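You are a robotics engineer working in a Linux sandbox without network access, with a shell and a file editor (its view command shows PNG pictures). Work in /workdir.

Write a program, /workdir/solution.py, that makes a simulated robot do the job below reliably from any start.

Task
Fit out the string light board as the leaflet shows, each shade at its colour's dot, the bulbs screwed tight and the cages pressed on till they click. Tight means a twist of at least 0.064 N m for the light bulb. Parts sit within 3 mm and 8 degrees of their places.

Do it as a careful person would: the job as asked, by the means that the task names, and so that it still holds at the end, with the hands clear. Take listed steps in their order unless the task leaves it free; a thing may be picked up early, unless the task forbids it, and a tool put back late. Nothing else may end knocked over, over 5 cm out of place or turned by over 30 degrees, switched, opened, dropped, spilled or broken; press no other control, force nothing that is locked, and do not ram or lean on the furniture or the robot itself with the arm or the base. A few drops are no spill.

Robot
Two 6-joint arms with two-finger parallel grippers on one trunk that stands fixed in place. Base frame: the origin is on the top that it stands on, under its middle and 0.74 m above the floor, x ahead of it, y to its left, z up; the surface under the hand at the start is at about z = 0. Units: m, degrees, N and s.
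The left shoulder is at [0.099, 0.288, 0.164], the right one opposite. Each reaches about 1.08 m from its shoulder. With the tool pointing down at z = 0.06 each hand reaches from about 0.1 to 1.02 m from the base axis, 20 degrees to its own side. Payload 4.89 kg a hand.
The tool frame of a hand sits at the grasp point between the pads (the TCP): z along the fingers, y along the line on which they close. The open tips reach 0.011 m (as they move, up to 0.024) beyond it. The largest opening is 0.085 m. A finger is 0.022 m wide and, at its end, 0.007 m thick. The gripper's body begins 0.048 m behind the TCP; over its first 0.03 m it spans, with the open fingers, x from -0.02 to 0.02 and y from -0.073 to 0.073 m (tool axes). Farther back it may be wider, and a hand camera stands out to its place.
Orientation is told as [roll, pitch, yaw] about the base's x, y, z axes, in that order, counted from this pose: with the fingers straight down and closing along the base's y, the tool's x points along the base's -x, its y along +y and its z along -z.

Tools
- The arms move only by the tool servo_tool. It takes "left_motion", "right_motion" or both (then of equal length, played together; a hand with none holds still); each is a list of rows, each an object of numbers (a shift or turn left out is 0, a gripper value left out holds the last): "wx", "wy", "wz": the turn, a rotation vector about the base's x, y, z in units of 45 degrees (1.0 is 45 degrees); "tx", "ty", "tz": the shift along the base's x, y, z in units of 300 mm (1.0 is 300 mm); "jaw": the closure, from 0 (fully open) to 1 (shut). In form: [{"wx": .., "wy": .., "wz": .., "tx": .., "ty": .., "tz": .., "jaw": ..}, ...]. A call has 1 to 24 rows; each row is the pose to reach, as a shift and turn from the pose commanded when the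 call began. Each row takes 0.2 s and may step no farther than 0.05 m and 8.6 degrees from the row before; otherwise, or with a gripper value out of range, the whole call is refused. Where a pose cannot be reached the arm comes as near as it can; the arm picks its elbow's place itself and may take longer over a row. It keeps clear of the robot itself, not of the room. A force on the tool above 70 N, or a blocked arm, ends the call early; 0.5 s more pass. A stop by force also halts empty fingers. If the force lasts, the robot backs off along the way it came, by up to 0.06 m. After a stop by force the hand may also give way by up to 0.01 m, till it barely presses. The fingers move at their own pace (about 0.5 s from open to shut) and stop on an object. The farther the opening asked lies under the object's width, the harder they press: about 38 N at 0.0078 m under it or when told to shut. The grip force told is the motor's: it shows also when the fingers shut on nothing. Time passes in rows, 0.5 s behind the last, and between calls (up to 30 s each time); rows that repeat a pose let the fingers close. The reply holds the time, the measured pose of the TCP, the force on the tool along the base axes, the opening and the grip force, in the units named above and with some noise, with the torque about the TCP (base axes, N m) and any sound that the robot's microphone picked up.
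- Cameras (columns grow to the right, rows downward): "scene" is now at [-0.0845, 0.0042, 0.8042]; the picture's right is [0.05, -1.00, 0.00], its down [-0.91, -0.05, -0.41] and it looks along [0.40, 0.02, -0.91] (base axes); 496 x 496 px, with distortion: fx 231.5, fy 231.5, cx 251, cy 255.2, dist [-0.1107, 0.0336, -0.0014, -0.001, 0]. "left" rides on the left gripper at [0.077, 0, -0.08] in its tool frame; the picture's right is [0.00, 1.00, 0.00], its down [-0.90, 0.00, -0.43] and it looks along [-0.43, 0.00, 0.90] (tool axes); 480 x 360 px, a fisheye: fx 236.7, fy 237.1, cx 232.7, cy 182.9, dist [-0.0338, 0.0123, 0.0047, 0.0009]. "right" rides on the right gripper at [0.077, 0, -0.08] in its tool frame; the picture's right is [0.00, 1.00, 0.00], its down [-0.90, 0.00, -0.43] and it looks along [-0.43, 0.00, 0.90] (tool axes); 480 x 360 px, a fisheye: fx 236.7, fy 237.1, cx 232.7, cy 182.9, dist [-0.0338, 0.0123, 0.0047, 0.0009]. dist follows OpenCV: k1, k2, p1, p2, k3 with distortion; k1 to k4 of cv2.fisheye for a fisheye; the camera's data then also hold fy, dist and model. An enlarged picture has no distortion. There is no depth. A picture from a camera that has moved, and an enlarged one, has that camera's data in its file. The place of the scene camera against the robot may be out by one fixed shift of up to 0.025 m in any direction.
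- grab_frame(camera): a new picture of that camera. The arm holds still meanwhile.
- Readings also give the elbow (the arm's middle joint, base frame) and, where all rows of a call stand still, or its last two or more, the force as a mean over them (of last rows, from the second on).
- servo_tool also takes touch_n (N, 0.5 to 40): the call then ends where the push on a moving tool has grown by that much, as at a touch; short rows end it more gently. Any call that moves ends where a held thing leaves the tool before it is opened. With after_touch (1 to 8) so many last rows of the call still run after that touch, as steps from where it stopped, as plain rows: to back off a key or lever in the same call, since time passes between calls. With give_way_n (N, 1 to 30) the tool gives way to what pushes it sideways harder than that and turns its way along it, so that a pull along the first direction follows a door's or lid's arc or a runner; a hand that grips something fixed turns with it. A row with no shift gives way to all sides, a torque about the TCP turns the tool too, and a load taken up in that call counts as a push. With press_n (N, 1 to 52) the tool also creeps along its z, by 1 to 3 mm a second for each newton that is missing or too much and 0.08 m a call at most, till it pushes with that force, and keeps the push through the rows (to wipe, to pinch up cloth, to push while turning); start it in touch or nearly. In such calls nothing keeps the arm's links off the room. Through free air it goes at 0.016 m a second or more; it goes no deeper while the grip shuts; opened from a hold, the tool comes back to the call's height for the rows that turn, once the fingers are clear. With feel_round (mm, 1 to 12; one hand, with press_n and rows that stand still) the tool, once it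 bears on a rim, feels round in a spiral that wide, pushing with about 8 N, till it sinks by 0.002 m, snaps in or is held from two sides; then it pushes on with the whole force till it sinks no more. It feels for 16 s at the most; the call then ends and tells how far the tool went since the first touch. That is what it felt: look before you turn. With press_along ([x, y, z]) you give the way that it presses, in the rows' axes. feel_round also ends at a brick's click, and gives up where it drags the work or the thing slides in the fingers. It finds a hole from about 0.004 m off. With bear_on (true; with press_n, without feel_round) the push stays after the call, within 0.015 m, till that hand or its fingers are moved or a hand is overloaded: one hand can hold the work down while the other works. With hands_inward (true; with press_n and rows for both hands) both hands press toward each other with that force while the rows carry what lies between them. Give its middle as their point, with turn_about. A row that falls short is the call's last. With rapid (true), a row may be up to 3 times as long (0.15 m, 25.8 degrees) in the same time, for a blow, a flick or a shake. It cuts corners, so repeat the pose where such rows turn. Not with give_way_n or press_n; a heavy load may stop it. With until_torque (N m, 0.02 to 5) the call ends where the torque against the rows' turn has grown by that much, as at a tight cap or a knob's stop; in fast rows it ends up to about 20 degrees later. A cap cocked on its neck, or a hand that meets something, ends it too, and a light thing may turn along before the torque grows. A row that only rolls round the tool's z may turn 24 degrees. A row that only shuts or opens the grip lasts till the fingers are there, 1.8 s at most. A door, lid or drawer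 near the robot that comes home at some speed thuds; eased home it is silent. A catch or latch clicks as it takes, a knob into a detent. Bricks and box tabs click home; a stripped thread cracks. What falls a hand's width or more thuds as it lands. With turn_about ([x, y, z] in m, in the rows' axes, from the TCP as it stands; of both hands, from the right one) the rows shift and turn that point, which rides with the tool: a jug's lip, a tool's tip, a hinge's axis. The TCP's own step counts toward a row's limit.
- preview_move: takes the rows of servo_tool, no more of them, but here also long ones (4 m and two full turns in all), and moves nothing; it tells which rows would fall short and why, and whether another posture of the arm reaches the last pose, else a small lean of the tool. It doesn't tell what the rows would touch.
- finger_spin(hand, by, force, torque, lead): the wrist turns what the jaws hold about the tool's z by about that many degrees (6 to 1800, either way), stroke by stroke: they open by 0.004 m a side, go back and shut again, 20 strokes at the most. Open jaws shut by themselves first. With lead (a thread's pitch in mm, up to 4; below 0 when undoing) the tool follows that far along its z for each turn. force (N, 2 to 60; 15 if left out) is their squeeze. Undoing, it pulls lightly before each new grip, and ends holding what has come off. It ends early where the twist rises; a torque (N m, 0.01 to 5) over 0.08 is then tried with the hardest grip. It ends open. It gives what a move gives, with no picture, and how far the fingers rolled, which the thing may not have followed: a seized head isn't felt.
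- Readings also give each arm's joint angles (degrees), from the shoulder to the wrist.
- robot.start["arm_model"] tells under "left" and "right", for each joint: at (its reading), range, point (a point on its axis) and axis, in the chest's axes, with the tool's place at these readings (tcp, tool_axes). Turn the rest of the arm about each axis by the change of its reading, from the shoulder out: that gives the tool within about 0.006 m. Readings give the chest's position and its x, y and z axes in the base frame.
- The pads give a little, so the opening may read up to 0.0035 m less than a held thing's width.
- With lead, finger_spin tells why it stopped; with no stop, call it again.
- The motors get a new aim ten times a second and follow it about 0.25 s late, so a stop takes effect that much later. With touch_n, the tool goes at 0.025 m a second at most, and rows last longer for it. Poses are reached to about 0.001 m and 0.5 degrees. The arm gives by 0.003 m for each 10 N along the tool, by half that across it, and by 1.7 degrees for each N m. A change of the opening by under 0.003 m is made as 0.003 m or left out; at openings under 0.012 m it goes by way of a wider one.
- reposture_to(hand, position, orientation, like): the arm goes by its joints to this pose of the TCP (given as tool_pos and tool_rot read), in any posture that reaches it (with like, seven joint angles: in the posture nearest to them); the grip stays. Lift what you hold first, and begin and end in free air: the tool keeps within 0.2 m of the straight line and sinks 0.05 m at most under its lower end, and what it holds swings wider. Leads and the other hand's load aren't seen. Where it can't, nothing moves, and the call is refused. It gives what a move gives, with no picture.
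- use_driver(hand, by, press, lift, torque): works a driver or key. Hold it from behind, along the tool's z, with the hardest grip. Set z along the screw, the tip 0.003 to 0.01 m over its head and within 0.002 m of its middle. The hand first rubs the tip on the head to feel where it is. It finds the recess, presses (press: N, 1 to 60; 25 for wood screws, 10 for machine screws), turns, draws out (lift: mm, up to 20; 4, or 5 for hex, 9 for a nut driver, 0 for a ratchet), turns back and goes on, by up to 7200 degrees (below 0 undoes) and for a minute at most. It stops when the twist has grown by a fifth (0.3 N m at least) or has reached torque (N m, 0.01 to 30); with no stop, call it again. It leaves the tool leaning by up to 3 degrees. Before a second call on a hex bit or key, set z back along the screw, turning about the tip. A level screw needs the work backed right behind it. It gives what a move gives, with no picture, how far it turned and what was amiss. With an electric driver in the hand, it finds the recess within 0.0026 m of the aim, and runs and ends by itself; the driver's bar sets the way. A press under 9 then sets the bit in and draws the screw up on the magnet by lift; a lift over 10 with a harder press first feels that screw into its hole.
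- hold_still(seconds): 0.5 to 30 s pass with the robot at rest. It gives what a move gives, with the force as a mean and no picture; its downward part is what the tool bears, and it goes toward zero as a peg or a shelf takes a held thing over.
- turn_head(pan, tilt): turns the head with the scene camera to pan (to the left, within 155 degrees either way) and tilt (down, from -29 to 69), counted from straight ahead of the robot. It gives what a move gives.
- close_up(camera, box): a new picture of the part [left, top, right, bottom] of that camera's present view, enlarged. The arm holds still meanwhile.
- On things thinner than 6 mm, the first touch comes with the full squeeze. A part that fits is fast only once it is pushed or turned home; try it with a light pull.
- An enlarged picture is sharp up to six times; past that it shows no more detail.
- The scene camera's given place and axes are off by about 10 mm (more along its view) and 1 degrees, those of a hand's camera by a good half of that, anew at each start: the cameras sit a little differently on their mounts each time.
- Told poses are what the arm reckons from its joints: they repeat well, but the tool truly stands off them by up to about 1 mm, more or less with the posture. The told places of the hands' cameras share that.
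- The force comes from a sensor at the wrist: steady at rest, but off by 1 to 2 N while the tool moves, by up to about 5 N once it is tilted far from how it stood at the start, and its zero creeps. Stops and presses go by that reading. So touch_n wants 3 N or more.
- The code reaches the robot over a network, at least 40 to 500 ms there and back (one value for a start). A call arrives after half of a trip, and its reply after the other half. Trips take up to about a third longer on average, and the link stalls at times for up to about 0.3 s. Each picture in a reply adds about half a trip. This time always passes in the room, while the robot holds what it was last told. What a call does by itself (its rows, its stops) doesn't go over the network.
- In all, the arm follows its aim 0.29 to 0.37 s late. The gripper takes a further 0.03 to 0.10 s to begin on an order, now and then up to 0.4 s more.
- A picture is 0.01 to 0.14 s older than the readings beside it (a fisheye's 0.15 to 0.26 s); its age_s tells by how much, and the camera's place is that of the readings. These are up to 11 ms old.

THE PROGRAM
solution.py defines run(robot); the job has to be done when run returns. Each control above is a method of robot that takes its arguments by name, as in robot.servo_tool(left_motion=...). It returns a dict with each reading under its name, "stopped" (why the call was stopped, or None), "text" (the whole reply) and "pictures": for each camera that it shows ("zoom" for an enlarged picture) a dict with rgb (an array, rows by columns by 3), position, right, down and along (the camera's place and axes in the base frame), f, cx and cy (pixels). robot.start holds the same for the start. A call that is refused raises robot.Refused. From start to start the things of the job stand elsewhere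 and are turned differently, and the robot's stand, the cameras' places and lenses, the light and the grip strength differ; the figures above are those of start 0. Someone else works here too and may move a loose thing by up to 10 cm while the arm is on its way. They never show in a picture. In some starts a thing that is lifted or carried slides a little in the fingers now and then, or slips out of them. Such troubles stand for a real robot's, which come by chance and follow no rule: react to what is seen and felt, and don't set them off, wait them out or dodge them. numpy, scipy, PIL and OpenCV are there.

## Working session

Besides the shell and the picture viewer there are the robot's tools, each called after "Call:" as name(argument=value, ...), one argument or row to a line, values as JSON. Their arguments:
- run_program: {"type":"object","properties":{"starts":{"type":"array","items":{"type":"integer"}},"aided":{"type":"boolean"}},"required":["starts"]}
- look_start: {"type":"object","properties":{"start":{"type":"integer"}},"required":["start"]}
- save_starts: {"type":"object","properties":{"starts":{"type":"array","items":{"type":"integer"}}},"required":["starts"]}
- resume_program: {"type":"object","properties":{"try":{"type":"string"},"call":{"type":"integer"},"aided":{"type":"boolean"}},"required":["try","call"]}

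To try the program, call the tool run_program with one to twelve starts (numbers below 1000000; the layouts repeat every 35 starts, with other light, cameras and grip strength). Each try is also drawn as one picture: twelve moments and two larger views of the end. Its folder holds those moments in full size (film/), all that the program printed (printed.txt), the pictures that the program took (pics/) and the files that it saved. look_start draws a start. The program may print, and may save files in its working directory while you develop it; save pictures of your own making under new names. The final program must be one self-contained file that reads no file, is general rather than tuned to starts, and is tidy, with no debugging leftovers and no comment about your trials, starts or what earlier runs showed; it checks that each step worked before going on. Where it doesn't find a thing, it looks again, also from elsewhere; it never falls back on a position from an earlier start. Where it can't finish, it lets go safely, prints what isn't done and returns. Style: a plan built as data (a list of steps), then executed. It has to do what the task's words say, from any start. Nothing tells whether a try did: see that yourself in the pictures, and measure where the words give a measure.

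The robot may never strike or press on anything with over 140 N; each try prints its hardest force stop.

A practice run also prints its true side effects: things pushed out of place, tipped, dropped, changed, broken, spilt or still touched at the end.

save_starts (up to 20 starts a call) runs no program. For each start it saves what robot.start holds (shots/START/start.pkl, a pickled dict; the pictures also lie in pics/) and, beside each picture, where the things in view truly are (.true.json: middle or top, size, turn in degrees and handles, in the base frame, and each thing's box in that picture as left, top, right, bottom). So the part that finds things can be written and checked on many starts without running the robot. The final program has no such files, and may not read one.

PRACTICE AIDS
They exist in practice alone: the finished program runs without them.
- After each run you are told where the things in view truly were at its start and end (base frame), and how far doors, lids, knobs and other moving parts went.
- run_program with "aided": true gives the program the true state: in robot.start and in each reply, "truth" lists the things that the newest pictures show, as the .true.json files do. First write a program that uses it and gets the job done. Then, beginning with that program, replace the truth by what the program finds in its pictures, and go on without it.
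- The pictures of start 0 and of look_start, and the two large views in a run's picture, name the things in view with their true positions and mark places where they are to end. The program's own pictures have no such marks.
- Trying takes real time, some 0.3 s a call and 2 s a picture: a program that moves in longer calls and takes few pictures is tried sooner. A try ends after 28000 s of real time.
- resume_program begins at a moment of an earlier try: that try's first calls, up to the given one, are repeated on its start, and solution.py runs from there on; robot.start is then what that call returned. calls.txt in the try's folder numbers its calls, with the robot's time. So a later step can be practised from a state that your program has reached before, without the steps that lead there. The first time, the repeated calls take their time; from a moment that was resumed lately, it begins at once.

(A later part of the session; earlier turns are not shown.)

```bash
cd /workdir && cat src/c_view.py src/d_find.py
```

```text
# ---------------------------------------------------------------- cameras and colours

HUES = {"orange": (17, 7, 0.22), "red": (1, 8, 0.22), "yellow": (47, 7, 0.25), "green": (130, 40, 0.13),
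        "blue": (219, 20, 0.2), "pink": (334, 16, 0.12), "wood": (33, 8, 0.22)}    # hue, spread, least saturation


def ramp(value, low, high):
    return np.clip((value - low) / (high - low), 0, 1)


def likeness(colour, rgb):
    """How much each pixel, given as a multiple of the table's grey, looks like the colour: 0 to 1."""
    hsv = cv2.cvtColor(rgb.reshape(-1, 1, 3).astype(np.float32), cv2.COLOR_RGB2HSV).reshape(rgb.shape)
    hue, saturation, value = hsv[..., 0], hsv[..., 1], hsv[..., 2]
    if colour in HUES:
        middle, spread, least = HUES[colour]
        off = (hue - middle + 180) % 360 - 180
        return np.exp(-(off / spread) ** 4 / 2) * ramp(saturation, 0.6 * least, 1.4 * least) * ramp(value, 0.12, 0.22)
    warmth = (np.minimum(rgb[..., 0], rgb[..., 1]) - rgb[..., 2]) / np.maximum(value, 0.05)
    if colour == "black":
        return ramp(value, 0.62, 0.36) * ramp(saturation * value, 0.16, 0.08)
    if colour in ("cream", "shaded cream"):
        bright = ramp(value + 3 * warmth, 0.85, 1.2) if colour == "cream" else ramp(value, 0.25, 0.4)
        return ramp(warmth, 0.025, 0.06) * ramp(saturation, 0.36, 0.26) * bright
    if colour == "white":
        return ramp(warmth, 0.06, 0.03) * ramp(saturation, 0.2, 0.1) * ramp(value, 1.05, 1.3)
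    if colour == "metal":
        return ramp(saturation, 0.3, 0.2)
    return np.maximum.reduce([ramp(saturation, 0.12, 0.24), ramp(value, 0.58, 0.42), ramp(value, 1.1, 1.26)])


def told_pose(picture):
    return frame(picture["position"], picture["along"], np.asarray(picture["right"], float))


def project(picture, local):
    """Pixel positions of points given in the camera's frame."""
    radius = np.maximum(np.hypot(local[..., 0], local[..., 1]), 1e-9)
    if picture.get("model") == "fisheye":
        angle = np.arctan2(radius, local[..., 2])
        scale = angle * np.polyval([*picture["dist"][::-1], 1], angle ** 2) / radius
    else:
        scale = 1 / np.maximum(local[..., 2], 1e-4)
    return (picture["cx"] + picture["f"] * scale * local[..., 0],
            picture["cy"] + picture.get("fy", picture["f"]) * scale * local[..., 1])


class Camera:
    """A hand camera: its lens, its told place on the hand and the correction found for that place."""

    def __init__(self, picture, tool):
        self.lens = picture
        self.mount = inverse(tool) @ told_pose(picture)
        self.correction = np.eye(4)
        self.greys = []    # the table's colour in each whole view so far

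    def box_around(self, tool, points):
        """The square part of the picture that shows the points."""
        pixels = np.array(project(self.lens, carry(inverse(tool @ self.mount @ self.correction), points)))
        rows, columns = self.lens["rgb"].shape[:2]
        half = min(np.ptp(pixels, axis=1).max() + 16, rows) / 2
        u, v = np.clip((pixels.min(axis=1) + pixels.max(axis=1)) / 2, half, (columns - half, rows - half))
        return [int(u - half), int(v - half), int(u + half), int(v + half)]


class View:
    """One picture, with its colours scaled by the table's grey and with the robot's body (balls) as a mask."""

    def __init__(self, picture, camera, tool, blockers):
        self.picture, self.camera, self.tool, self.blockers = picture, camera, tool, blockers
        self.told = told_pose(picture)
        self.rgb = cv2.GaussianBlur(picture["rgb"].astype(np.float32), (0, 0), 0.7)
        table = grid((0.26, 0), (0.28, 0.8), 0.012, 0)
        grey = self.colours(table)[self.sees(table)]
        grey = grey[(grey.min(axis=1) > 0.78 * grey.max(axis=1)) & (grey.min(axis=1) > 60)]
        grey = np.median(grey, axis=0) if len(grey) > 10 else np.median(camera.greys or [(150, 150, 150)], axis=0)
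        if picture.get("model") == "fisheye":
            camera.greys.append(grey)
        usual = np.median(camera.greys, axis=0)
        self.rgb /= usual * np.clip(grey.mean() / usual.mean(), 0.8, 1.2)

    @property
    def pose(self):
        return self.told @ self.camera.correction

    @property
    def origin(self):
        return self.pose[:3, 3]

    def pixel_size(self, points):
        return np.linalg.norm(points - self.origin, axis=-1) / self.picture["f"]

    def colours(self, points):
        """The picture's colours at a two-dimensional array of points."""
        u, v = project(self.picture, carry(inverse(self.pose), points))
        return cv2.remap(self.rgb, u.astype(np.float32), v.astype(np.float32), cv2.INTER_LINEAR)

    def sees(self, points):
        """Which points lie in the picture and aren't hidden by the robot."""
        local = carry(inverse(self.pose), points)
        u, v = project(self.picture, local)
        rows, columns = self.rgb.shape[:2]
        depth = np.linalg.norm(local, axis=-1)
        seen = (u > 3) & (u < columns - 4) & (v > 3) & (v < rows - 4) & (local[..., 2] > 0.56 * depth)
        rays = (local[seen] / depth[seen][:, None]).astype(np.float32)
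        centres = carry(inverse(self.pose), self.blockers[:, :3])
        spans, radii = np.linalg.norm(centres, axis=1), self.blockers[:, 3] + 0.0012
        ahead = (spans > radii + 0.012) & (centres[:, 2] > 0)
        along = rays @ centres[ahead].T.astype(np.float32)
        grazing = np.sqrt(spans[ahead] ** 2 - radii[ahead] ** 2)
        seen[seen] = ~((along > grazing) & (along < depth[seen][:, None] + 0.3 * radii[ahead])).any(axis=1)
        return seen


def grid(centre, half, pixel, height):
    """Points on a level plane; rows run along y and columns along x."""
    steps = np.round(np.broadcast_to(half, 2) / pixel).astype(int)
    x, y = np.meshgrid(*(centre[k] + pixel * np.arange(-steps[k], steps[k] + 1) for k in (0, 1)))
    return np.stack([x, y, np.full(x.shape, height)], axis=-1)


# ---------------------------------------------------------------- shapes

def circle(radius, z, count=24, centre=(0, 0)):
    angles = np.linspace(0, 2 * np.pi, count, endpoint=False)
    return np.column_stack([centre[0] + radius * np.cos(angles), centre[1] + radius * np.sin(angles), np.full(count, z)])


def box_corners(x, y, z):
    return np.array([(a, b, c) for a in x for b in y for c in z], float)


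# A patch of one colour in a thing's silhouette: the hull of some points, less what shows through all the holes.
Blot = namedtuple("Blot", "colour weight points holes", defaults=((),))


class Shape:
    """A round part. Each of its pieces is a colour with rows of height, inner and outer radius in millimetres.

    plain: the share of its outline that must lie on edges of a close picture for it to count as seen.
    squash: the share of its width along y that the outline has.
    """

    def __init__(self, kind, pieces, plain=0.5, squash=1.0):
        self.kind, self.plain, self.scale = kind, plain, np.array([1, squash, 1])
        rows = np.concatenate([rows for _, rows in pieces])
        middle = (rows[:, 0].min() + rows[:, 0].max()) / 2
        self.pieces = [(colour, (np.array(rows, float) - (middle, 0, 0)) / 1000) for colour, rows in pieces]
        self.half_length = (rows[:, 0].max() - middle) / 1000
        self.radius = rows[:, 2].max() / 1000
        self.size = np.hypot(self.half_length, self.radius)
        self.flat = self.half_length < self.radius
        self.colour = pieces[-1][0]
        self.blots = self.make_blots()
        self.balls = self.make_balls()
        self.cover = np.array([(0, 0, k * max(self.half_length - 0.6 * self.radius, 0), 1.15 * self.radius)
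                               for k in ((0,) if self.flat else (-1, 0, 1))])

    def make_blots(self):
        def hull(colour):
            return np.concatenate([circle(r, z) for tint, rows in self.pieces if tint == colour for z, _, r in rows])
        if self.flat:
            return [Blot(self.colour, 1, hull(self.colour), [circle(r, z) for z, r, _ in self.pieces[0][1]])]
        if any(colour == "white" for colour, _ in self.pieces):
            return [Blot(self.colour, 0.75, hull(self.colour)), Blot("white", 0.25, hull("white"))]
        return [Blot(self.colour, 1, hull(self.colour))]

    def make_balls(self):
        radius = self.half_length if self.flat else 0.008
        heights = np.linspace(radius - self.half_length, self.half_length - radius, 1 if self.flat else 5)
        rows = np.concatenate([rows for _, rows in self.pieces])
        rings = [circle(max(np.interp(z, rows[:, 0], rows[:, 2]) - radius, 0), z, 10) for z in heights]
        return np.column_stack([np.concatenate(rings), np.full(10 * len(rings), radius)])

    def contains(self, points):
        radius, z = np.hypot(points[..., 0], points[..., 1]), points[..., 2]
        inside = np.zeros(z.shape, bool)
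        for _, rows in self.pieces:
            inside |= (radius >= np.interp(z, rows[:, 0], rows[:, 1])) & (radius < np.interp(z, rows[:, 0], rows[:, 2], 0, 0))
        return inside

    def outline(self, eye):
        """Points of the silhouette seen from the eye, their outward normals and colours, in the part's frame."""
        points, tangents, outward, colours, eye = [], [], [], [], eye / self.scale
        bearing, distance = np.arctan2(eye[1], eye[0]), max(np.hypot(eye[0], eye[1]), 1e-6)
        for colour, rows in self.pieces:
            before = len(points)
            for column, sign in ((2, 1), (1, -1)):
                for k, (z, r) in enumerate(rows[:, [0, column]]):
                    if r == 0:
                        continue
                    spokes = circle(1, 0, 12 + int(r / 0.0006))
                    end = (k == len(rows) - 1) - (k == 0)
                    points += list(spokes * r + z * UP)
                    tangents += list(np.cross(UP, spokes))
                    outward += list(sign * spokes + end * UP)
                    if end > 0 or sign < 0 or rows[k + 1, 0] - z < 0.003:
                        continue
                    rise, flare = rows[k + 1, 0] - z, rows[k + 1, column] - r
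                    cosine = (r + flare / rise * (eye[2] - z)) / distance
                    for side in (-1, 1) if abs(cosine) < 1 else ():
                        spoke = heading(np.degrees(bearing + side * np.arccos(cosine)))
                        for share in np.arange(0.0012, rise, 0.0024) / rise:
                            points.append(spoke * (r + share * flare) + (z + share * rise) * UP)
                            tangents.append(spoke * flare + rise * UP)
                            outward.append(spoke)
            colours += [colour] * (len(points) - before)
        points = np.array(points)
        rays = unit(points - eye)
        normals = unit(np.cross(tangents, rays))
        normals *= np.sign(dot(normals, np.array(outward)))[:, None]
        depths = np.linspace(-self.size, self.size, 90) - dot(points, rays)[:, None]
        passing = (points + 0.00008 * normals)[:, None] + depths[..., None] * rays[:, None]
        free = ~self.contains(passing).any(axis=1)
        return points[free] * self.scale, unit(normals[free] / self.scale), np.array(colours)[free]

    def solid(self, pose):
        return Solid(pose, (0, 0, self.half_length), self.radius)


RING_PIECES = [("orange", [(0, 13.2, 18), (1.4, 11.8, 18), (6.6, 11.8, 18), (8, 13.2, 18)])]
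SHADE_ROWS = [(0, 13, 29), (1.2, 11.8, 29), (3, 11.8, 29), (3.01, 26.5, 29), (17, 26.5, 29)]
BULB_FOOT = [("metal", [(0, 0, 3.5), (4, 0, 6.5), (19, 0, 6.5)]), ("white", [(19, 0, 14.5), (29, 0, 14.5)])]
GLOBE_ROWS = [(29, 0, 14.5), (37, 0, 17.7), (43, 0, 18.55), (66.5, 0, 18.55), (71, 0, 16.9), (74, 0, 12)]
RING = Shape("ring", RING_PIECES)
SHADES = {colour: Shape("shade", [(colour, SHADE_ROWS)]) for colour in COLOURS}
BULB = Shape("bulb", BULB_FOOT + [("cream", GLOBE_ROWS)], plain=0.6)
CAGE = Shape("cage", [("black", [(0, 22.4, 25.4), (15.5, 22.4, 25.4)]),
                      ("black", [(39.5, 22.4, 25.4), (56, 22.4, 25.4)]),
                      ("black", [(73, 0, 12.6), (76, 0, 12.6)])], plain=0.3)
LOOK_IN_FINGERS = {RING: Shape("ring", RING_PIECES, squash=0.63),
                   BULB: Shape("bulb", BULB_FOOT + [("shaded cream", GLOBE_ROWS)], plain=0.35)}

# The board's frame lies on the table under its middle socket; x points away from the dots, y to the red one.
SOCKET_Y = 0.078 * np.arange(2, -3, -1)
DOT_X, DOT_Z, DOT_RADIUS = -0.0297, 0.0205, 0.0085
PLANK = Solid(shift(-0.001, -0.014, 0.010), (0.040, 0.230, 0.010), 0)
SWITCH_BOX = Solid(shift(0, -0.215, 0.030), (0.027, 0.017, 0.012), 0)
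SOCKETS = [Solid(shift(0, y, 0.02), (0, 0, height), radius)
           for y in SOCKET_Y for height, radius in ((0.025, 0.016), (0.041, 0.0114))]
SOCKET_COVER = np.array([(0, y, z, 0.02) for y in SOCKET_Y for z in (0.028, 0.048)])
BOARD_BLOTS = [Blot("wood", 0.4, box_corners((-0.041, 0.039), (-0.244, 0.216), (0.02,)))] + [
    Blot(colour, 0.12, circle(DOT_RADIUS, DOT_Z, 12, (DOT_X, y))) for colour, y in zip(COLOURS, SOCKET_Y)]

TABLE = Solid(shift(0.4, 0, -0.05), (0.6, 2, 0.05), 0)
TRAY = Solid(shift(z=0.013), (0.021, 0.146, 0.013), 0)
TRAY_BLOTS = [Blot("wood", 1, box_corners((-0.021, 0.021), (-0.146, 0.146), (0, 0.026)))]

# The leaflet's frame lies under the middle of its lower edge; the sheet leans back along x, before the wall.
LEAFLET_TO_WALL, NEAREST_WALL = 0.19, 0.66
LEAFLET = [Solid(turn(y=20) @ shift(0.01, 0, 0.15), (0.01, 0.212, 0.155), 0),
           Solid(shift(0.13, 0, 0.1), (0.07, 0.212, 0.1), 0)]
LEAFLET_BLOTS = [Blot("anything", 1, carry(turn(y=20), box_corners((0,), (-0.21, 0.21), (0.004, 0.14))))]


def wall_at(x):
    return Solid(shift(x + 0.5), (0.5, 2, 2), 0)


def placed(pose, solids):
    return [solid._replace(pose=pose @ solid.pose) for solid in solids]


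# ---------------------------------------------------------------- finding things

TABLE_CENTRE, TABLE_HALF = (0.33, 0.0), (0.34, 0.72)
COLOURLESS = ("metal", "white")    # any edge passes for theirs, so they help to place a part but not to tell it


def shadow(points, eye, height):
    """Where the rays from the eye through the points meet a level plane."""
    drop = np.maximum(eye[2] - points[:, 2:], 0.02)
    return eye[:2] + (points[:, :2] - eye[:2]) * (eye[2] - height) / drop


def stencil(blot, pose, eye, height, half, pixel):
    """A blot's silhouette on the plane around the pose: positive inside, negative on a band around it."""
    steps = np.round(np.asarray(half) / pixel).astype(int)

    def fill(points):
        corners = (shadow(carry(pose, points), eye, height) - pose[:2, 3]) / pixel + steps
        mask = np.zeros(2 * steps[::-1] + 1, np.uint8)
        return cv2.fillConvexPoly(mask, cv2.convexHull(np.round(16 * corners).astype(np.int32)), 1, shift=4)

    inside = fill(blot.points)
    around = cv2.dilate(inside, cv2.getStructuringElement(cv2.MORPH_ELLIPSE, (7, 7)))
    if blot.holes:
        inside -= np.minimum.reduce([inside] + [fill(hole) for hole in blot.holes])
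    around -= inside
    return (blot.weight * (inside / max(inside.sum(), 1) - around / max(around.sum(), 1))).astype(np.float32)


def match(views, blots, poses, reach, half, pixel):
    """Shifts each pose over the table by up to the reach; gives the best shift of each as (score, pose), best first."""
    centre, height = poses[0][:2, 3], np.mean(carry(poses[0], blots[0].points)[:, 2].clip(0, 0.04))
    half = np.round(np.broadcast_to(half, 2) / pixel) * pixel
    reach = np.round(np.broadcast_to(reach, 2) / pixel) * pixel
    points = grid(centre, half + reach, pixel, height)
    scores, weights = [0.0] * len(poses), [0.0] * len(poses)
    for view in views:
        seen, rgb = view.sees(points).astype(np.float32), view.colours(points)
        for blot in blots:
            like = likeness(blot.colour, rgb).astype(np.float32)
            if blot.colour == "black":    # a cage's windows count as part of it
                like = (like + cv2.morphologyEx(like, cv2.MORPH_CLOSE, np.ones((7, 7)))) / 2
            evidence = (like - 0.5) * seen
            for k, pose in enumerate(poses):
                mask = stencil(blot, pose, view.origin, height, half, pixel)
                scores[k] = scores[k] + cv2.matchTemplate(evidence, mask, cv2.TM_CCORR)
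                weights[k] = weights[k] + (cv2.matchTemplate(seen, np.abs(mask), cv2.TM_CCORR) / 2
                                           if seen.min() == 0 else blot.weight)
    found = []
    for pose, score, weight in zip(poses, scores, weights):
        _, best, _, at = cv2.minMaxLoc((score / np.maximum(weight, 0.8 + 0.3 * (len(views) - 1))).astype(np.float32))
        found.append((best, shift(*(np.array(at) * pixel - reach)) @ pose))
    return sorted(found, key=lambda item: -item[0])


def find_flat(views, blots, half, centre=TABLE_CENTRE, reach=(0.3, 0.45), pixel=0.004):
    """The best place of the board, the tray or the leaflet, which all stand across the table."""
    poses = [shift(*centre) @ turn(z=yaw) for yaw in range(-24, 25, 4)]
    pose = match(views, blots, poses, reach, half, pixel)[0][1]
    return match(views, blots, [pose @ turn(z=yaw) for yaw in np.arange(-3, 3.1)], 0.012, half, pixel * 0.6)[0]


def edge_offsets(view, points, normals, colours, reach):
    """How far outside each point, along its normal, a patch of its colour ends; and how plain that edge is."""
    pixel = view.pixel_size(points)[:, None]
    count = int(2 * max(reach / np.median(pixel), 2)) + 6
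    offsets = np.arange(-count, count + 1) * pixel / 2
    rgb = view.colours(points[:, None] + offsets[..., None] * normals[:, None])
    like = np.zeros(offsets.shape)
    for colour in set(colours):
        like[colours == colour] = likeness(colour, rgb[colours == colour])
    change = np.linalg.norm(rgb[:, 8:-4] - rgb[:, 4:-8], axis=-1)
    inside, outside = np.maximum(like[:, :-12], like[:, 2:-10]), np.minimum(like[:, 12:], like[:, 10:-2])
    plain = np.where(np.isin(colours, COLOURLESS)[:, None], 0.3, np.clip(inside - outside, 0, 1) + 0.1 * inside)
    offsets = offsets[:, 6:-6]
    strength = change * plain * np.exp(-0.5 * (offsets / np.maximum(reach, 2 * pixel)) ** 2)
    rows, peak = np.arange(len(points)), strength.argmax(axis=1)
    near = np.abs(np.arange(offsets.shape[1]) - peak[:, None]) <= 3
    top = np.maximum(change - 0.75 * change[rows, peak][:, None], 0) * near + 1e-9 * near
    return dot(top, offsets) / top.sum(axis=1), np.minimum(change[rows, peak] * plain[rows, peak] / 0.06, 1)


def robust_step(jacobian, offsets, weights, scale, prior_rows, prior_offsets):
    """The least-squares step that heeds the prior and gives little weight to offsets far beyond the scale."""
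    step = np.zeros(jacobian.shape[1])
    for _ in range(6):
        trust = weights / (1 + ((offsets - jacobian @ step) / scale) ** 2) ** 2 / (3 * scale) ** 2
        step = np.linalg.solve((jacobian.T * trust) @ jacobian + prior_rows.T @ prior_rows,
                               (jacobian.T * trust) @ offsets + prior_rows.T @ prior_offsets)
    return step


def nudged(pose, step):
    """The pose shifted, and turned about its own origin, by a step in base axes."""
    moved = turn(*np.degrees(step[3:6])) @ pose
    moved[:3, 3] = pose[:3, 3] + step[:3]
    return moved


def fit(views, outline, pose, spread, axes=np.eye(3), reach=0.005):
    """Moves a pose till its outline lies on the edges in the views; gives it with the share of edges found.

    spread: how far it may shift along (m) and turn about (degrees) each of the axes.
    """
    first, support = pose, 0.0
    prior = np.kron(np.eye(2), axes.T) / np.r_[spread[:3], np.radians(spread[3:])][:, None]
    for share in (1, 0.7, 0.45, 0.3, 0.2, 0.2):
        rows = []
        for view in views:
            points, normals, colours = outline(carry(inverse(pose), view.origin))
            points, normals = carry(pose, points), normals @ pose[:3, :3].T
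            seen = view.sees(points)
            if seen.sum() > 5:
                points, normals = points[seen], normals[seen]
                rows.append(np.column_stack([
                    normals, np.cross(points - pose[:3, 3], normals),
                    *edge_offsets(view, points, normals, colours[seen], share * reach),
                    view.pixel_size(points), ~np.isin(colours[seen], COLOURLESS)]))
        if not rows:
            return first, 0.0
        rows = np.concatenate(rows)
        scale = np.maximum(0.5 * share * reach, 0.6 * rows[:, 8])
        so_far = np.r_[pose[:3, 3] - first[:3, 3], np.radians(turn_between(first, pose))]
        step = robust_step(rows[:, :6], rows[:, 6], rows[:, 7], scale, prior, -prior @ so_far)
        close = np.abs(rows[:, 6] - rows[:, :6] @ step) < np.maximum(0.0007, rows[:, 8])
        pose, support = nudged(pose, step), np.sum(rows[:, 7] * rows[:, 9] * close) / max(rows[:, 9].sum(), 30)
    return pose, support


def best_fit(views, shape, guesses, spread, axes=np.eye(3)):
    """The fit of a part that finds the most edges, from the guesses tried in turn till one is beyond doubt."""
    best = guesses[0], 0.0
    for guess in guesses:
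        best = max(best, fit(views, shape.outline, guess, spread, axes), key=lambda item: item[1])
        if best[1] > min(1.7 * shape.plain, 0.85):
            break
    return best


def dot_outline(eye):
    """The rims of the board's five dots."""
    spokes = np.tile(circle(1, 0, 28), (5, 1))
    points = np.repeat([(DOT_X, y, DOT_Z) for y in SOCKET_Y], 28, axis=0) + DOT_RADIUS * spokes
    normals = unit(np.cross(np.cross(UP, spokes), points - eye))
    return points, normals * np.sign(dot(normals, spokes))[:, None], np.repeat(COLOURS, 28)


def fit_board(views, pose, reach=0.005):
    level = frame((*pose[:2, 3], 0), UP, pose[:3, 0])
    return fit(views, dot_outline, level, (0.02, 0.02, 0.0003, 0.01, 0.01, 5), reach=reach)


def calibrate(views, boards):
    """Corrects a camera's place on its hand from views of the board, each with a rough pose of the board in it.

    Gives the board's pose and the share of the dots' edges that agree with it.
    """
    camera, board = views[0].camera, boards[0]
    sightings = [dot_sightings(view, fit_board([view], rough)[0]) for view, rough in zip(views, boards)]

    def errors(step):
        camera.correction = nudged(np.eye(4), step[:6])
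        pose = nudged(board, np.r_[step[6:8], 0, 0, 0, step[8]])
        off = [dot(carry(inverse(view.pose) @ pose, points), planes) for view, (points, planes) in zip(views, sightings)]
        return np.concatenate(off + [step[:6] * (0.02, 0.02, 0.02, 0.01, 0.01, 0.01)])

    step = least_squares(errors, np.zeros(9), x_scale=0.01, loss="soft_l1", f_scale=0.001).x
    step = least_squares(errors, step, x_scale=0.01, loss="cauchy", f_scale=0.0003).x
    agreed = np.sum(np.abs(errors(step)) < 0.0007) / max(len(errors(step)), 200)
    return nudged(board, np.r_[step[6:8], 0, 0, 0, step[8]]), agreed


def dot_sightings(view, board):
    """The rim points of the dots that the view shows plainly, each with the camera-frame plane it was seen in."""
    back = inverse(view.pose)
    rims, normals, colours = dot_outline(carry(inverse(board), view.origin))
    points, normals = carry(board, rims), normals @ board[:3, :3].T
    offsets, weights = edge_offsets(view, points, normals, colours, 0.002)
    good = view.sees(points) & (weights > 0.5)
    good &= np.repeat(good.reshape(5, -1).mean(axis=1) > 0.6, len(good) // 5)
    rays = unit(carry(back, points + offsets[:, None] * normals))
    normals = normals @ back[:3, :3].T
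    return rims[good], unit(normals - dot(normals, rays)[:, None] * rays)[good]


def resting_poses(shape, centre, anyhow=False):
    """The ways a part usually rests at a place on the table; with anyhow, also on top of things and leaning."""
    def lying(tilt, height, step=15):
        return [frame((*centre[:2], height), (turn(z=yaw) @ turn(y=tilt))[:3, 2]) for yaw in range(0, 360, step)]

    upright = shape.half_length + (0.007 if shape is BULB else 0)
    poses = [shift(*centre[:2], upright)] + ([] if shape.flat else lying(90, shape.radius))
    if shape is BULB or anyhow:
        poses += lying(45, (shape.half_length + shape.radius * (0.3 if shape is BULB else 1)) * 0.7, 30)
    if anyhow:
        poses += [shift(*centre[:2], shape.half_length + 0.02)] + lying(90, shape.radius + 0.015, 30)
        poses += [frame((*centre[:2], shape.half_length), -UP)]
    return poses


def locate(view, shape, pose):
    """The exact pose of a part that is about at this pose, or None if the view doesn't show it there."""
    half = 1.6 * shape.size + 0.012
    for anyhow in (False, True):
        likely = match([view], shape.blots, resting_poses(shape, pose[:3, 3], anyhow), 0.02, half, 0.002)
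        guesses = [pose] + [guess for _, guess in likely[:4 if anyhow else 2]]
        found, support = best_fit([view], shape, guesses, (0.008, 0.008, 0.004, 12, 12, 12))
        if support > shape.plain:
            return settled(view, shape, found)
    return None


def settled(view, shape, pose):
    """A pose that is nearly one of rest on the table is fitted again as just that."""
    if shape is RING and pose[2, 2] < 0:
        pose = pose @ turn(x=180)
    standing = resting_poses(shape, pose[:3, 3])[0]
    for rest in (standing, frame((*pose[:2, 3], shape.radius), pose[:3, 2] * (1, 1, 0))):
        if abs(rest[2, 3] - pose[2, 3]) < 0.0035 and angle_between(rest[:3, 2], pose[:3, 2]) < 7:
            return fit([view], shape.outline, rest, (0.005, 0.005, 0.0001, 0.1, 0.1, 8), reach=0.003)[0]
    return pose


def high_side(view, middle):
    """The heading of the high side of a ring that hangs cocked about this pose."""
    guesses = [middle @ turn(z=high) @ shift(-0.0035) @ turn(y=-31) for high in range(0, 360, 30)]
    pose, _ = max((fit([view], RING.outline, guess, (0.001, 0.001, 0.001, 4, 4, 4)) for guess in guesses),
                  key=lambda item: item[1])
    return np.degrees(np.arctan2(-pose[1, 2], -pose[0, 2]))


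def best_views(views, point, count=3):
    """The views that look most steeply at the point and see all round it."""
    around = point + circle(0.025, 0, 8)
    useful = [view for view in views if view.sees(around).sum() >= 6]
    return sorted(useful, key=lambda view: angle_between(view.origin - point, UP))[:count]


def plan_map(views, colour, points, steepness=6):
    """The likeness to a colour on a grid, as a mean over the views that see each point, the steep ones foremost."""
    total, weight = 0.0, 1e-6
    for view in views:
        steep = unit(view.origin - points)[..., 2] ** steepness * view.sees(points)
        total, weight = total + steep * likeness(colour, view.colours(points)), weight + steep
    return (total / weight).astype(np.float32)


def find_parts(views, shape, ignore, anyhow):
    """The poses that parts of a shape may have as (score, pose); none inside the solids to be ignored."""
    pixel = 0.003
    points = grid(TABLE_CENTRE, TABLE_HALF, pixel, 0.8 * shape.half_length)
    width = int(1.7 * shape.radius / pixel) | 1
    blobs = cv2.blur(plan_map(views, shape.colour, points), (width, width))
    blobs[distances(points, ignore) < 0] = 0
    found = []
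    for _ in range(30):
        _, best, _, (column, row) = cv2.minMaxLoc(blobs)
        if best < (0.12 if shape is RING else 0.25):
            break
        seed = points[row, column]
        cv2.circle(blobs, (column, row), int((shape.radius + 0.008) / pixel), 0, -1)
        steep = best_views(views, seed)
        if steep:
            found += match(steep, shape.blots, resting_poses(shape, seed, anyhow), 0.024, 1.6 * shape.size + 0.012, 0.002)
    return [(score, pose) for score, pose in found if score > 0.15 and distances(pose[:3, 3], ignore) > 0]


def find_clutter(views, known):
    """Boxes round whatever else stands on the table."""
    pixel, height = 0.004, 0.07
    points = grid(TABLE_CENTRE, TABLE_HALF, pixel, 0.008)
    like = plan_map(views, "anything", points, 2)
    glare = np.minimum(cv2.morphologyEx(like, cv2.MORPH_OPEN, np.ones((13, 13))), 0.5)
    taken = (like > 0.5 + 0.7 * glare) & (distances(points, known) > 0.02)
    taken = cv2.morphologyEx(taken.astype(np.uint8), cv2.MORPH_OPEN, np.ones((3, 3)))
    boxes = []
    for contour in cv2.findContours(taken, cv2.RETR_EXTERNAL, cv2.CHAIN_APPROX_SIMPLE)[0]:
        middle, size, yaw = cv2.minAreaRect(contour)
        pose = shift(*(points[0, 0, :2] + pixel * np.array(middle)), height / 2) @ turn(z=yaw)
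        boxes.append(Solid(pose, (*(pixel * np.array(size) / 2), height / 2), pixel))
    return boxes
```

```bash
cd /workdir && cat src/e_rig.py src/f_bench.py
```

```text
# ---------------------------------------------------------------- moving the hands

ROOM_MARGIN = 0.014    # kept from things on the way
BODY_MARGIN = 0.012    # kept from the robot itself
FULL_OPENING = 0.085


class Hand:
    """A hand's readings, what it was last told, and what it holds."""

    def __init__(self, name, side, start):
        self.name, self.arm = name, Arm(side)
        self.read(start)
        self.aim = self.pose
        self.opening = min(self.width, FULL_OPENING)
        self.camera = Camera(start["pictures"][name], self.pose)
        self.load = None     # the shape of the part in the fingers
        self.grasp = None    # that part's pose in the tool frame

    def read(self, reply):
        self.pose = shift(*reply[self.name + "_tool_pos"])
        self.pose[:3, :3] = Rotation.from_euler("xyz", reply[self.name + "_tool_rot"], degrees=True).as_matrix()
        self.pose = self.pose @ turn(y=180)
        self.width = reply[self.name + "_grip_width"]
        self.squeeze = reply[self.name + "_gripper_force"]
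        self.twist = reply[self.name + "_wrist_torque"][2]

    def holds(self):
        return self.squeeze > 0.8 and self.width > 0.01

    def balls(self):
        """The gripper and its load as balls in the tool frame."""
        load = [] if self.load is None else [moved_balls(self.grasp, self.load.balls)]
        return np.concatenate([gripper_balls(self.opening)] + load)

    def body(self, pose=None):
        """The arm and the gripper as two sets of balls in the base frame."""
        pose = self.aim if pose is None else pose
        return self.arm.posture(pose[None])[2][0], moved_balls(pose, gripper_balls(self.opening))


def servo_row(start, pose):
    values = np.r_[turn_between(start, pose) / 45, (pose[:3, 3] - start[:3, 3]) / 0.3]
    return dict(zip(("wx", "wy", "wz", "tx", "ty", "tz"), map(float, values)))


def thin_out(poses, step, degrees=8.0):
    """As few of the poses as keep each row's shift and turn within the limits."""
    kept, last = [], poses[0]
    for before, pose in zip(poses, poses[1:]):
        if not near(last, pose, step, degrees):
            kept.append(before)
            last = before
    return kept + [poses[-1]]


def ways_between(arm, start, goal):
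    """Ways to try, the lowest first; each leg comes with how fast the room must widen from the way's ends."""
    yield [(arm.leg(start, goal), 0.3)]
    for height in (0.10, 0.125, 0.15, 0.18, 0.22, 0.27, 0.33, 0.40):
        a, b = raised(start, height), raised(goal, height)
        rise, sink = (arm.leg(start, a), 0), (arm.leg(b, goal), 0)
        for swing in (False, True):
            yield [rise, (arm.leg(a, b, swing), 0.3), sink]
        for x in (0.34, 0.24):
            via = hand_pose((x, (a[1, 3] + b[1, 3]) / 2, (a[2, 3] + b[2, 3]) / 2))
            yield [rise, (arm.leg(a, via), 0.3), (arm.leg(via, b), 0.3), sink]


class Rig:
    """The robot: plans clear ways for the hands and sends the rows."""

    def __init__(self, robot):
        self.robot = robot
        self.hands = (Hand("left", 1, robot.start), Hand("right", -1, robot.start))
        self.heard = ""

    def other(self, hand):
        return self.hands[hand is self.hands[0]]

    def call(self, tool, **arguments):
        try:
            reply = getattr(self.robot, tool)(**arguments)
        except self.robot.Refused as refusal:
            raise Setback(f"{tool} was refused: {refusal}") from refusal
        if "left_tool_pos" in reply:
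            for hand in self.hands:
                hand.read(reply)
        self.heard += " " + str(reply.get("heard") or "")
        return reply

    def clearance(self, hand, poses, solids, balls=None, other_pose=None):
        """For each pose the gaps to the solids and to the robot itself; the latter is -1 where it is out of reach.

        The robot shuns its own arms from some way off, and the gaps are lessened by that much.
        """
        joints, able, arm = hand.arm.posture(poses)
        tool = moved_balls(poses, hand.balls() if balls is None else balls)
        moving = np.concatenate([arm[:, 6:], tool], axis=1)
        other_arm, other_tool = self.other(hand).body(other_pose)
        body = np.minimum.reduce([
            0.002 * (TIGHTEST_ELBOW - joints[:, 2]),
            gap_to(moving, HEAD_POST),
            gap_between(np.concatenate([arm[:, 3:], tool], axis=1), other_arm) - 0.03,
            gap_between(arm[:, 3:], other_tool) - 0.03,
            gap_between(tool, other_tool) + 0.006,
            gap_between(np.concatenate([arm[:, -4:], tool], axis=1), arm[:, :Arm.NEAR_BASE]) - 0.022,
            gap_between(moved_balls(poses, PALM_BALLS[-2:]), arm[:, Arm.NEAR_BASE:-6])])
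        return gap_to(moving, solids), np.where(able, body, -1.0)

    def route(self, hand, goal, solids, balls=None, other_pose=None):
        """The legs of the lowest clear way from the hand's aim to the goal, or None."""
        start = hand.aim
        ends = np.array(self.clearance(hand, np.stack([start, goal]), solids, balls, other_pose)) - 0.001
        if ends[0, 1] < -0.004 or ends[1, 1] < -0.5:
            return None

        def clear(poses, margins, ramp):
            """Close to its ends, a way need have no more room than they have."""
            for some in (poses[k::3] for k in range(min(3, len(poses)))):
                least = [ends[:, k:k + 1] + ramp * np.linalg.norm(some[:, :3, 3] - end[:3, 3], axis=1)
                         for k, end in enumerate((start, goal))]
                if (self.clearance(hand, some, solids, balls, other_pose) < np.minimum(np.minimum(*least), margins)).any():
                    return False
            return True

        for margins in np.array([[[ROOM_MARGIN], [BODY_MARGIN]], [[0.005], [0.0]]]):
            for legs in ways_between(hand.arm, start, goal):
                if all(clear(poses, margins, ramp) for poses, ramp in legs):
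                    return [poses for poses, _ in legs if not np.allclose(poses[0], poses[-1], atol=1e-4)]
        return None

    def follow(self, hand, poses, opening=None, **options):
        """Takes the hand through the poses, one row each; tells whether a touch or a twist ended the move."""
        poses = list(poses)
        jaw = {} if opening is None else {"jaw": float(np.clip(1 - opening / FULL_OPENING, 0, 1))}
        hand.opening = hand.opening if opening is None else float(opening)
        while poses:
            count = next((k + 1 for k, pose in enumerate(poses[:23]) if not near(hand.aim, pose, np.inf, 150)), 24)
            rows = [{**servo_row(hand.aim, pose), **jaw} for pose in poses[:count]]
            stopped = self.call("servo_tool", **{hand.name + "_motion": rows}, **options)["stopped"] or ""
            if not stopped and near(hand.pose, poses[len(rows) - 1], 0.012, 6):
                hand.aim, poses = poses[len(rows) - 1], poses[count:]
                continue
            hand.aim = hand.pose
            if "asked" in stopped:
                return True
            if "left the tool" not in stopped or (hand.load is not None and not hand.holds()):
                raise Setback(stopped or f"the {hand.name} arm fell short")
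            poses = poses[int(re.search(r"row (\d+)", stopped)[1]) - 1:]    # the squeeze only eased; nothing was lost
        return False

    def feel_round(self, hand):
        """Presses lightly downward and feels round for a way in."""
        self.call("servo_tool", **{hand.name + "_motion": [{}] * 3}, press_n=6, press_along=[0, 0, -1], feel_round=4)
        hand.aim = hand.pose

    def slide(self, hand, goal, step=0.015, degrees=8, rest=0, **options):
        """A straight move, with so many rows of rest at its end."""
        count = int(max(np.linalg.norm(goal[:3, 3] - hand.aim[:3, 3]) / step,
                        np.linalg.norm(turn_between(hand.aim, goal)) / degrees)) + 1
        poses = [blend(hand.aim, goal, (k + 1) / count) for k in range(count)]
        touched = self.follow(hand, poses + [goal] * rest, **options)
        if rest:
            hand.aim = hand.pose
        return touched

    def home_in(self, hand, goal):
        """Works off the play of the joints, till the hand's readings are at the goal."""
        for _ in range(3):
            self.slide(hand, goal, rest=1)
            if near(hand.pose, goal, 0.0006, 1):
                return

    def travel(self, hand, goal, solids, opening=None):
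        """Brings the hand to the goal by a clear way and lets it come to rest."""
        if near(hand.aim, goal, 0.002, 1) and opening in (None, hand.opening):
            return
        balls = None if opening is None else gripper_balls(max(opening, hand.opening))
        legs = self.route(hand, goal, solids, balls)
        if legs is None:
            raise Setback(f"no clear way for the {hand.name} hand")
        step = 0.048 if hand.load is None else 0.035
        self.follow(hand, [pose for leg in legs for pose in thin_out(leg, step) + [leg[-1]]] + [goal], opening)
        hand.aim = hand.pose

    def roll(self, hand, degrees, pace=23, lead=0.0, **options):
        """Turns the hand clockwise about its own axis, going ahead by the lead with each full turn."""
        angles = np.linspace(0, degrees, int(abs(degrees) / pace) + 2)[1:]
        return self.follow(hand, [hand.aim @ turn(z=a) @ shift(z=lead * a / 360) for a in angles], **options)

    def grip(self, hand, opening):
        self.follow(hand, [hand.aim] * 3, opening)

    def mean_twist(self, hand):
        """The torque about the upright at the wrist, as the mean of a few readings."""
        readings = [hand.twist]
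        for _ in range(3):
            self.call("hold_still", seconds=0.5)
            readings.append(hand.twist)
        return np.mean(readings)

    def blockers(self, hand):
        """The robot's own parts that may stand in the way of this hand's camera."""
        fingers = np.concatenate([finger_balls(hand.width), PALM_BALLS[:3]])
        return np.concatenate([hand.body(hand.pose)[0][:-6], moved_balls(hand.pose, fingers), *self.other(hand).body()])

    def picture(self, hand, points=None):
        """The hand camera's whole view, or a close-up of the part of it that shows the points."""
        if points is None:
            picture = self.call("grab_frame", camera=hand.name)["pictures"][hand.name]
        else:
            box = hand.camera.box_around(hand.pose, points)
            picture = self.call("close_up", camera=hand.name, box=box)["pictures"]["zoom"]
        return View(picture, hand.camera, hand.pose, self.blockers(hand))


# ---------------------------------------------------------------- what is where

# The height of a part's middle when it has been put on its socket, and of the top that it is lowered over.
SEAT_HEIGHT = {"ring": 0.049, "shade": 0.0617, "bulb": 0.089, "cage": 0.096}
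ENTRY_HEIGHT = {"ring": 0.061, "shade": 0.061, "bulb": 0.0705, "cage": 0.117}
TIGHT_HEIGHT = 0.080     # of a bulb that is screwed home
COCKED_HEIGHT = 0.058    # of a ring that hangs cocked on the neck
STOCK = {RING: 5, BULB: 5, CAGE: 5, **dict.fromkeys(SHADES.values(), 1)}


@dataclass(eq=False)
class Part:
    shape: Shape
    pose: np.ndarray


class Bench:
    """The things on the table, as they were last seen."""

    def __init__(self):
        self.board = self.tray = self.leaflet = None
        self.loose, self.clutter = [], []
        self.fitted = {}       # (shape, socket): the height of that part's middle
        self.not_there = []    # parts that a close look didn't bear out
        self.stale = True

    def seat(self, socket, height):
        return self.board @ shift(0, SOCKET_Y[socket], height)

    def fitted_parts(self):
        return [Part(shape, self.seat(socket, height)) for (shape, socket), height in self.fitted.items()]

    def loose_parts(self, shape):
        return [part for part in self.loose if part.shape is shape]

    def socket_under(self, part):
        """The socket that a loose part lies on, or None."""
        x, y, z = carry(inverse(self.board), part.pose[:3, 3])
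        return next((k for k in range(5) if np.hypot(x, y - SOCKET_Y[k]) < 0.015 and z > 0.045), None)

    def missing(self, shape):
        return STOCK[shape] - sum(part.shape is shape for part in self.loose + self.fitted_parts())

    def bounds(self):
        return [TABLE, wall_at(NEAREST_WALL if self.leaflet is None else self.leaflet[0, 3] + LEAFLET_TO_WALL)]

    def things(self, but=None):
        """Everything on the table as solids."""
        if self.leaflet is None:
            return []
        parts = [part.shape.solid(part.pose) for part in self.loose + self.fitted_parts() if part is not but]
        return (placed(self.board, [PLANK, SWITCH_BOX] + SOCKETS) + placed(self.tray, [TRAY])
                + placed(self.leaflet, LEAFLET) + parts + self.clutter)

    def solids(self):
        return self.things() + self.bounds()

    def cover(self):
        """Balls that enclose the sockets and what is fitted on them."""
        return np.concatenate([moved_balls(self.board, SOCKET_COVER)]
                              + [moved_balls(part.pose, part.shape.cover) for part in self.fitted_parts()])

    def find_board(self, views):
        score, board = find_flat(best_views(views, np.array([*TABLE_CENTRE, 0]), 6), BOARD_BLOTS, (0.16, 0.27))
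        if score < 0.12:
            raise Setback("the board is not to be seen")
        self.board = board

    def find_fixtures(self, views):
        """Finds the board, then the tray and the leaflet behind it."""
        self.find_board(views)
        behind = best_views(views, self.board[:3, 3] + (0.1, 0, 0), 4)
        self.tray = find_flat(behind, TRAY_BLOTS, (0.11, 0.17), self.board[:2, 3] + (0.13, 0), (0.07, 0.2))[1]
        self.leaflet = find_flat(behind, LEAFLET_BLOTS, (0.08, 0.26), self.board[:2, 3] + (0.22, 0), (0.12, 0.22))[1]

    def find_loose(self, views, anyhow):
        """Finds all parts that are still to be fitted, and whatever else is about."""
        for view in views:
            view.blockers = np.concatenate([view.blockers, self.cover()])
        ignore = ARM_FEET + HEAD_POST[:1] + placed(self.leaflet, [Solid(shift(0.2), (0.2, 0.212, 0.3), 0)])
        self.loose = [part for part in self.loose if self.socket_under(part) is not None and part not in self.not_there]
        self.clutter = []
        for shape in STOCK:
            if self.missing(shape):
                found = [(score + self.likelihood(shape, pose), pose)
                         for score, pose in find_parts(views, shape, ignore, anyhow)]
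                for score, pose in sorted(found, key=lambda item: -item[0]):
                    others = [part.shape.solid(part.pose) for part in self.loose_parts(shape)]
                    apart = gap_to(moved_balls(pose, shape.balls), others) > -0.008 and distances(pose[:3, 3], others) > 0.009
                    if score > 0.25 and self.missing(shape) and apart:
                        self.loose.append(Part(shape, pose))
        self.clutter = find_clutter(views, self.things() + self.bounds()[1:] + ignore + HEAD_POST)
        self.stale = False

    def likelihood(self, shape, pose):
        """What speaks for or against a part being at a pose, apart from its looks."""
        tray = placed(self.tray, [TRAY])
        doubt = 0.15 * sum(part.shape is shape and near(part.pose, pose, 0.025, np.inf) for part in self.not_there)
        if shape is BULB and pose[2, 2] > 0.95:
            return (0.15 if distances(pose[:3, 3] * (1, 1, 0) + 0.013 * UP, tray) < -0.008 else -0.3) - doubt
        sunk = gap_to(moved_balls(pose, shape.balls), tray + placed(self.board, [PLANK])) < -0.007
        return -0.3 * sunk - 0.08 * (0.1 < abs(pose[2, 2]) < 0.95) - doubt


# ---------------------------------------------------------------- ways to take a part

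HOVER = 0.065    # how far back from a grasp the hand stops to look
PARKS = [hand_pose((0.12, 0.85, 0.38), 60), hand_pose((0.46, 0.62, 0.38)), hand_pose((-0.16, 0.84, 0.38), 100)]
RESTING_LEANS = {"ring": (0, 180), "shade": (0, 180), "bulb": (90,), "cage": (0, 90)}
OFFER_SPOTS = [(0.20, 0, 0.11), (0.23, 0, 0.14), (0.27, 0, 0.17), (0.30, 0, 0.22)]

# grasp: the part's pose in the tool frame; width: the part's there; closed: the opening to ask for.
Hold = namedtuple("Hold", "grasp width closed cost")
Pick = namedtuple("Pick", "merit gap hand part hold tool opening park")


def holds(width, closed, at, depth, tilts, cost=0.0, corner=0.0):
    """Holds that put the point so far along the part's axis at this depth between the pads.

    A tilt of 0 is from the part's top, one of 90 from its side. With a corner, tilted
    fingers take the part that far off their middle, where their tips reach lowest.
    """
    return [Hold(shift(-corner * np.sign(tilt), 0, depth) @ turn(y=180 - tilt) @ shift(z=-at), width, closed, cost)
            for tilt in {sign * tilt for tilt in tilts for sign in (1, -1)}]


HOLDS = {
    "ring": (holds(0.036, 0.022, -0.0027, 0.0239, [0]) + holds(0.036, 0.022, -0.0027, 0.0239, [15, 30], 0.3, 0.008)
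             + holds(0.036, 0.022, 0, 0.012, [90], 0.6)),
    "shade": (holds(0.058, 0.0527, -0.0052, 0.0197, [0]) + holds(0.058, 0.0527, -0.0065, 0.0197, [15, 30], 0.2, 0.008)
              + holds(0.058, 0.0527, 0, 0.005, [90], 0.6) + holds(0.058, 0.0527, 0.0052, 0.0197, [180], 0.6)),
    "bulb": (holds(0.037, 0.033, 0, 0.024, [0]) + holds(0.029, 0.023, -0.019, 0.0075, [75, 90, 105], 0.3)
             + holds(0.029, 0.023, -0.013, 0.015, [180], 0.6)),
    "cage": (holds(0.051, 0.045, 0, 0.022, [0]) + holds(0.051, 0.045, -0.028, 0.004, [75, 90, 105], 0.3)
             + holds(0.051, 0.045, -0.019, 0.004, [90], 0.5) + holds(0.051, 0.045, -0.03, 0.012, [180], 0.6)),
}


def centred(grasp):
    """A grasp as the closed fingers leave it: midway between them, with the part's axis square to their line."""
    axis = grasp[:3, 2] * (1, 0, 1)
    return frame(grasp[:3, 3] * (1, 0, 1), axis, np.cross((0, 1, 0), axis))


def fit_to_place(hand):
    """Whether the part is held enough from its top to be put on a socket."""
    return angle_between(hand.grasp[:3, 2], -UP) < 36


def approach(tool, length=HOVER):
    return np.array([tool @ shift(z=-back) for back in np.linspace(0, length, 4)])


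def pick_options(bench, hand, part):
    """The ways in which this hand can reach the part, rated by the room that they leave round the gripper."""
    centre = part.pose[:3, 3]
    solids = [solid for solid in bench.things(part) + HEAD_POST + ARM_FEET if distances(centre, [solid]) < 0.2]
    own = frame(centre, part.pose[:3, 2], UP if abs(part.pose[2, 2]) < 0.9 else hand.aim[:3, 0])
    spins = np.array([own @ turn(z=spin) for spin in range(0, 360, 10)])
    in_the_way = distances(centre * (1, 1, 0), placed(bench.board, [PLANK])) < 0
    for hold in HOLDS[part.shape.kind]:
        tools = spins @ inverse(hold.grasp)
        tools = tools[tools[:, 2, 2] < -0.62]
        if not len(tools):
            continue
        tips = box_corners((-0.011, 0.011), np.array([-1, 1]) * (hold.width / 2 + 0.012), (tip_reach(hold.closed),))
        too_low = np.maximum(0.0013 - carry(tools, tips)[..., 2].min(axis=1), 0) / -tools[:, 2, 2]
        tools[:, :3, 3] -= too_low[:, None] * tools[:, :3, 2]
        merit = (2 * in_the_way - hold.cost - 60 * too_low - 0.006 * angle_between(tools[:, :3, 2], -UP)
                 - 0.0015 * np.linalg.norm(turn_between(hand.aim, tools), axis=1)
                 - 0.4 * max(0, -hand.arm.side * centre[1]) - 0.15 * np.linalg.norm(hand.aim[:3, 3] - centre))
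        able = hand.arm.posture(tools)[1] & (too_low < 0.5 * min(part.shape.half_length, part.shape.radius))
        ways = np.array([approach(tool) for tool in tools]).reshape(-1, 4, 4)
        for play, cost in ((0.018, 0), (0.011, 0.15), (0.006, 0.4)):
            gaps = gap_to(moved_balls(ways, gripper_balls(hold.width + play)), solids).reshape(-1, 4)
            gap = gaps.min(axis=1)
            rated = merit - cost + 180 * np.minimum(gap, 0.005) + 20 * np.minimum(gap, 0.02)
            for k in np.flatnonzero(able & (gaps[:, -1] > 0.003)):
                yield Pick(rated[k], gap[k], hand, part, hold, tools[k], hold.width + play, None)


def choose_pick(rig, bench, parts, hands):
    """The best way to take one of the parts, with a place for the other hand meanwhile."""
    options = sorted((pick for part in parts for hand in hands for pick in pick_options(bench, hand, part)),
                     key=lambda pick: -pick.merit)
    best = None
    for pick in options:
        if best and best.merit >= pick.merit - 0.02:
            break
        hand, other, balls = pick.hand, rig.other(pick.hand), gripper_balls(pick.opening)
        for park in map(other.arm.sided, PARKS):
            room, body = rig.clearance(hand, approach(pick.tool), bench.bounds(), balls, park)
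            merit = pick.merit - 30 * max(BODY_MARGIN - body.min(), 0) - 0.02 * (not near(park, other.aim, 0.01, 5))
            if (room.min() > 0 and body.min() > 0.002 and (best is None or merit > best.merit)
                    and rig.route(hand, pick.tool @ shift(z=-HOVER), bench.solids(), balls, park) is not None):
                best = pick._replace(merit=merit, park=park)
    if best is None:
        raise Setback(f"no way to take a {parts[0].shape.kind}")
    return best


def offer_options(giver):
    """Turns of the giving hand that point its part's top at the other hand, both leaning alike; best first."""
    side, options = giver.arm.side, []
    for lean in (30, 45, 60, 75, 90):
        for swing in (0, -25, 25):
            wanted = (turn(z=swing) @ turn(x=side * lean))[:3, 2]
            for roll in range(0, 360, 15):
                tool = turn(z=swing) @ turn(x=-side * lean) @ hand_pose((0, 0, 0), roll)
                options.append((angle_between((tool @ giver.grasp)[:3, 2], wanted) + 0.3 * abs(swing), tool))
    return [tool for cost, tool in sorted(options, key=lambda item: item[0]) if cost < 40]


def choose_offer(rig, bench, giver, opening):
    """Where the giver is to hold its part, and where the other hand then takes it from the top."""
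    taker, solids, options = rig.other(giver), bench.solids(), offer_options(giver)
    top = inverse(HOLDS[giver.load.kind][0].grasp)
    for spot in OFFER_SPOTS:
        for tool in options:
            offer = shift(*(spot - (tool @ giver.grasp)[:3, 3])) @ tool
            room, body = rig.clearance(giver, approach(offer), solids)
            if room.min() < ROOM_MARGIN or body.min() < BODY_MARGIN:
                continue
            takes = [offer @ giver.grasp @ turn(z=spin) @ top for spin in range(0, 360, 30)]
            ways = np.concatenate([approach(take) for take in takes])
            room, body = rig.clearance(taker, ways, solids, gripper_balls(opening), offer)
            gaps = np.minimum(room - 0.003, body).reshape(-1, 4).min(axis=1)
            if gaps.max() > 0.011 and rig.route(giver, offer, solids) is not None:
                return offer, takes[gaps.argmax()]
    raise Setback("no way to pass the part to the other hand")



def choose_spot(rig, bench, hand):
    """The pose of the hand that sets its part on a free spot before the board, as nearly at rest as may be."""
    solids = bench.solids()
    spots = grid((0.21, 0), (0.06, 0.21), 0.03, 0.02).reshape(-1, 3)
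    room = distances(spots, bench.things() + HEAD_POST + ARM_FEET)
    options = []
    for tilt in range(-75, 76, 15):
        for yaw in range(0, 360, 45):
            tool = hand_pose((0, 0, 0), yaw, tilt)
            part, balls = tool @ hand.grasp, moved_balls(tool, hand.balls())
            tool[:3, 3] = *-part[:2, 3], 0.001 - (balls[:, 2] - balls[:, 3]).min()
            unrest = min(abs(angle_between(part[:3, 2], UP) - lean) for lean in RESTING_LEANS[hand.load.kind])
            cost = unrest + 0.2 * abs(tilt) + 0.02 * np.linalg.norm(turn_between(hand.aim, tool))
            options += [(cost - 300 * room[k], shift(*spots[k, :2]) @ tool) for k in np.argsort(-room)[:6]]
    for _, tool in sorted(options, key=lambda item: item[0]):
        above = shift(z=0.04) @ tool
        ways = np.concatenate([[above], approach(tool, 0.03)])
        if (min(map(np.min, rig.clearance(hand, ways, bench.things() + bench.bounds()[1:]))) > 0.008
                and rig.route(hand, above, solids) is not None):
            return tool
    raise Setback("no free spot to put the part down")
```

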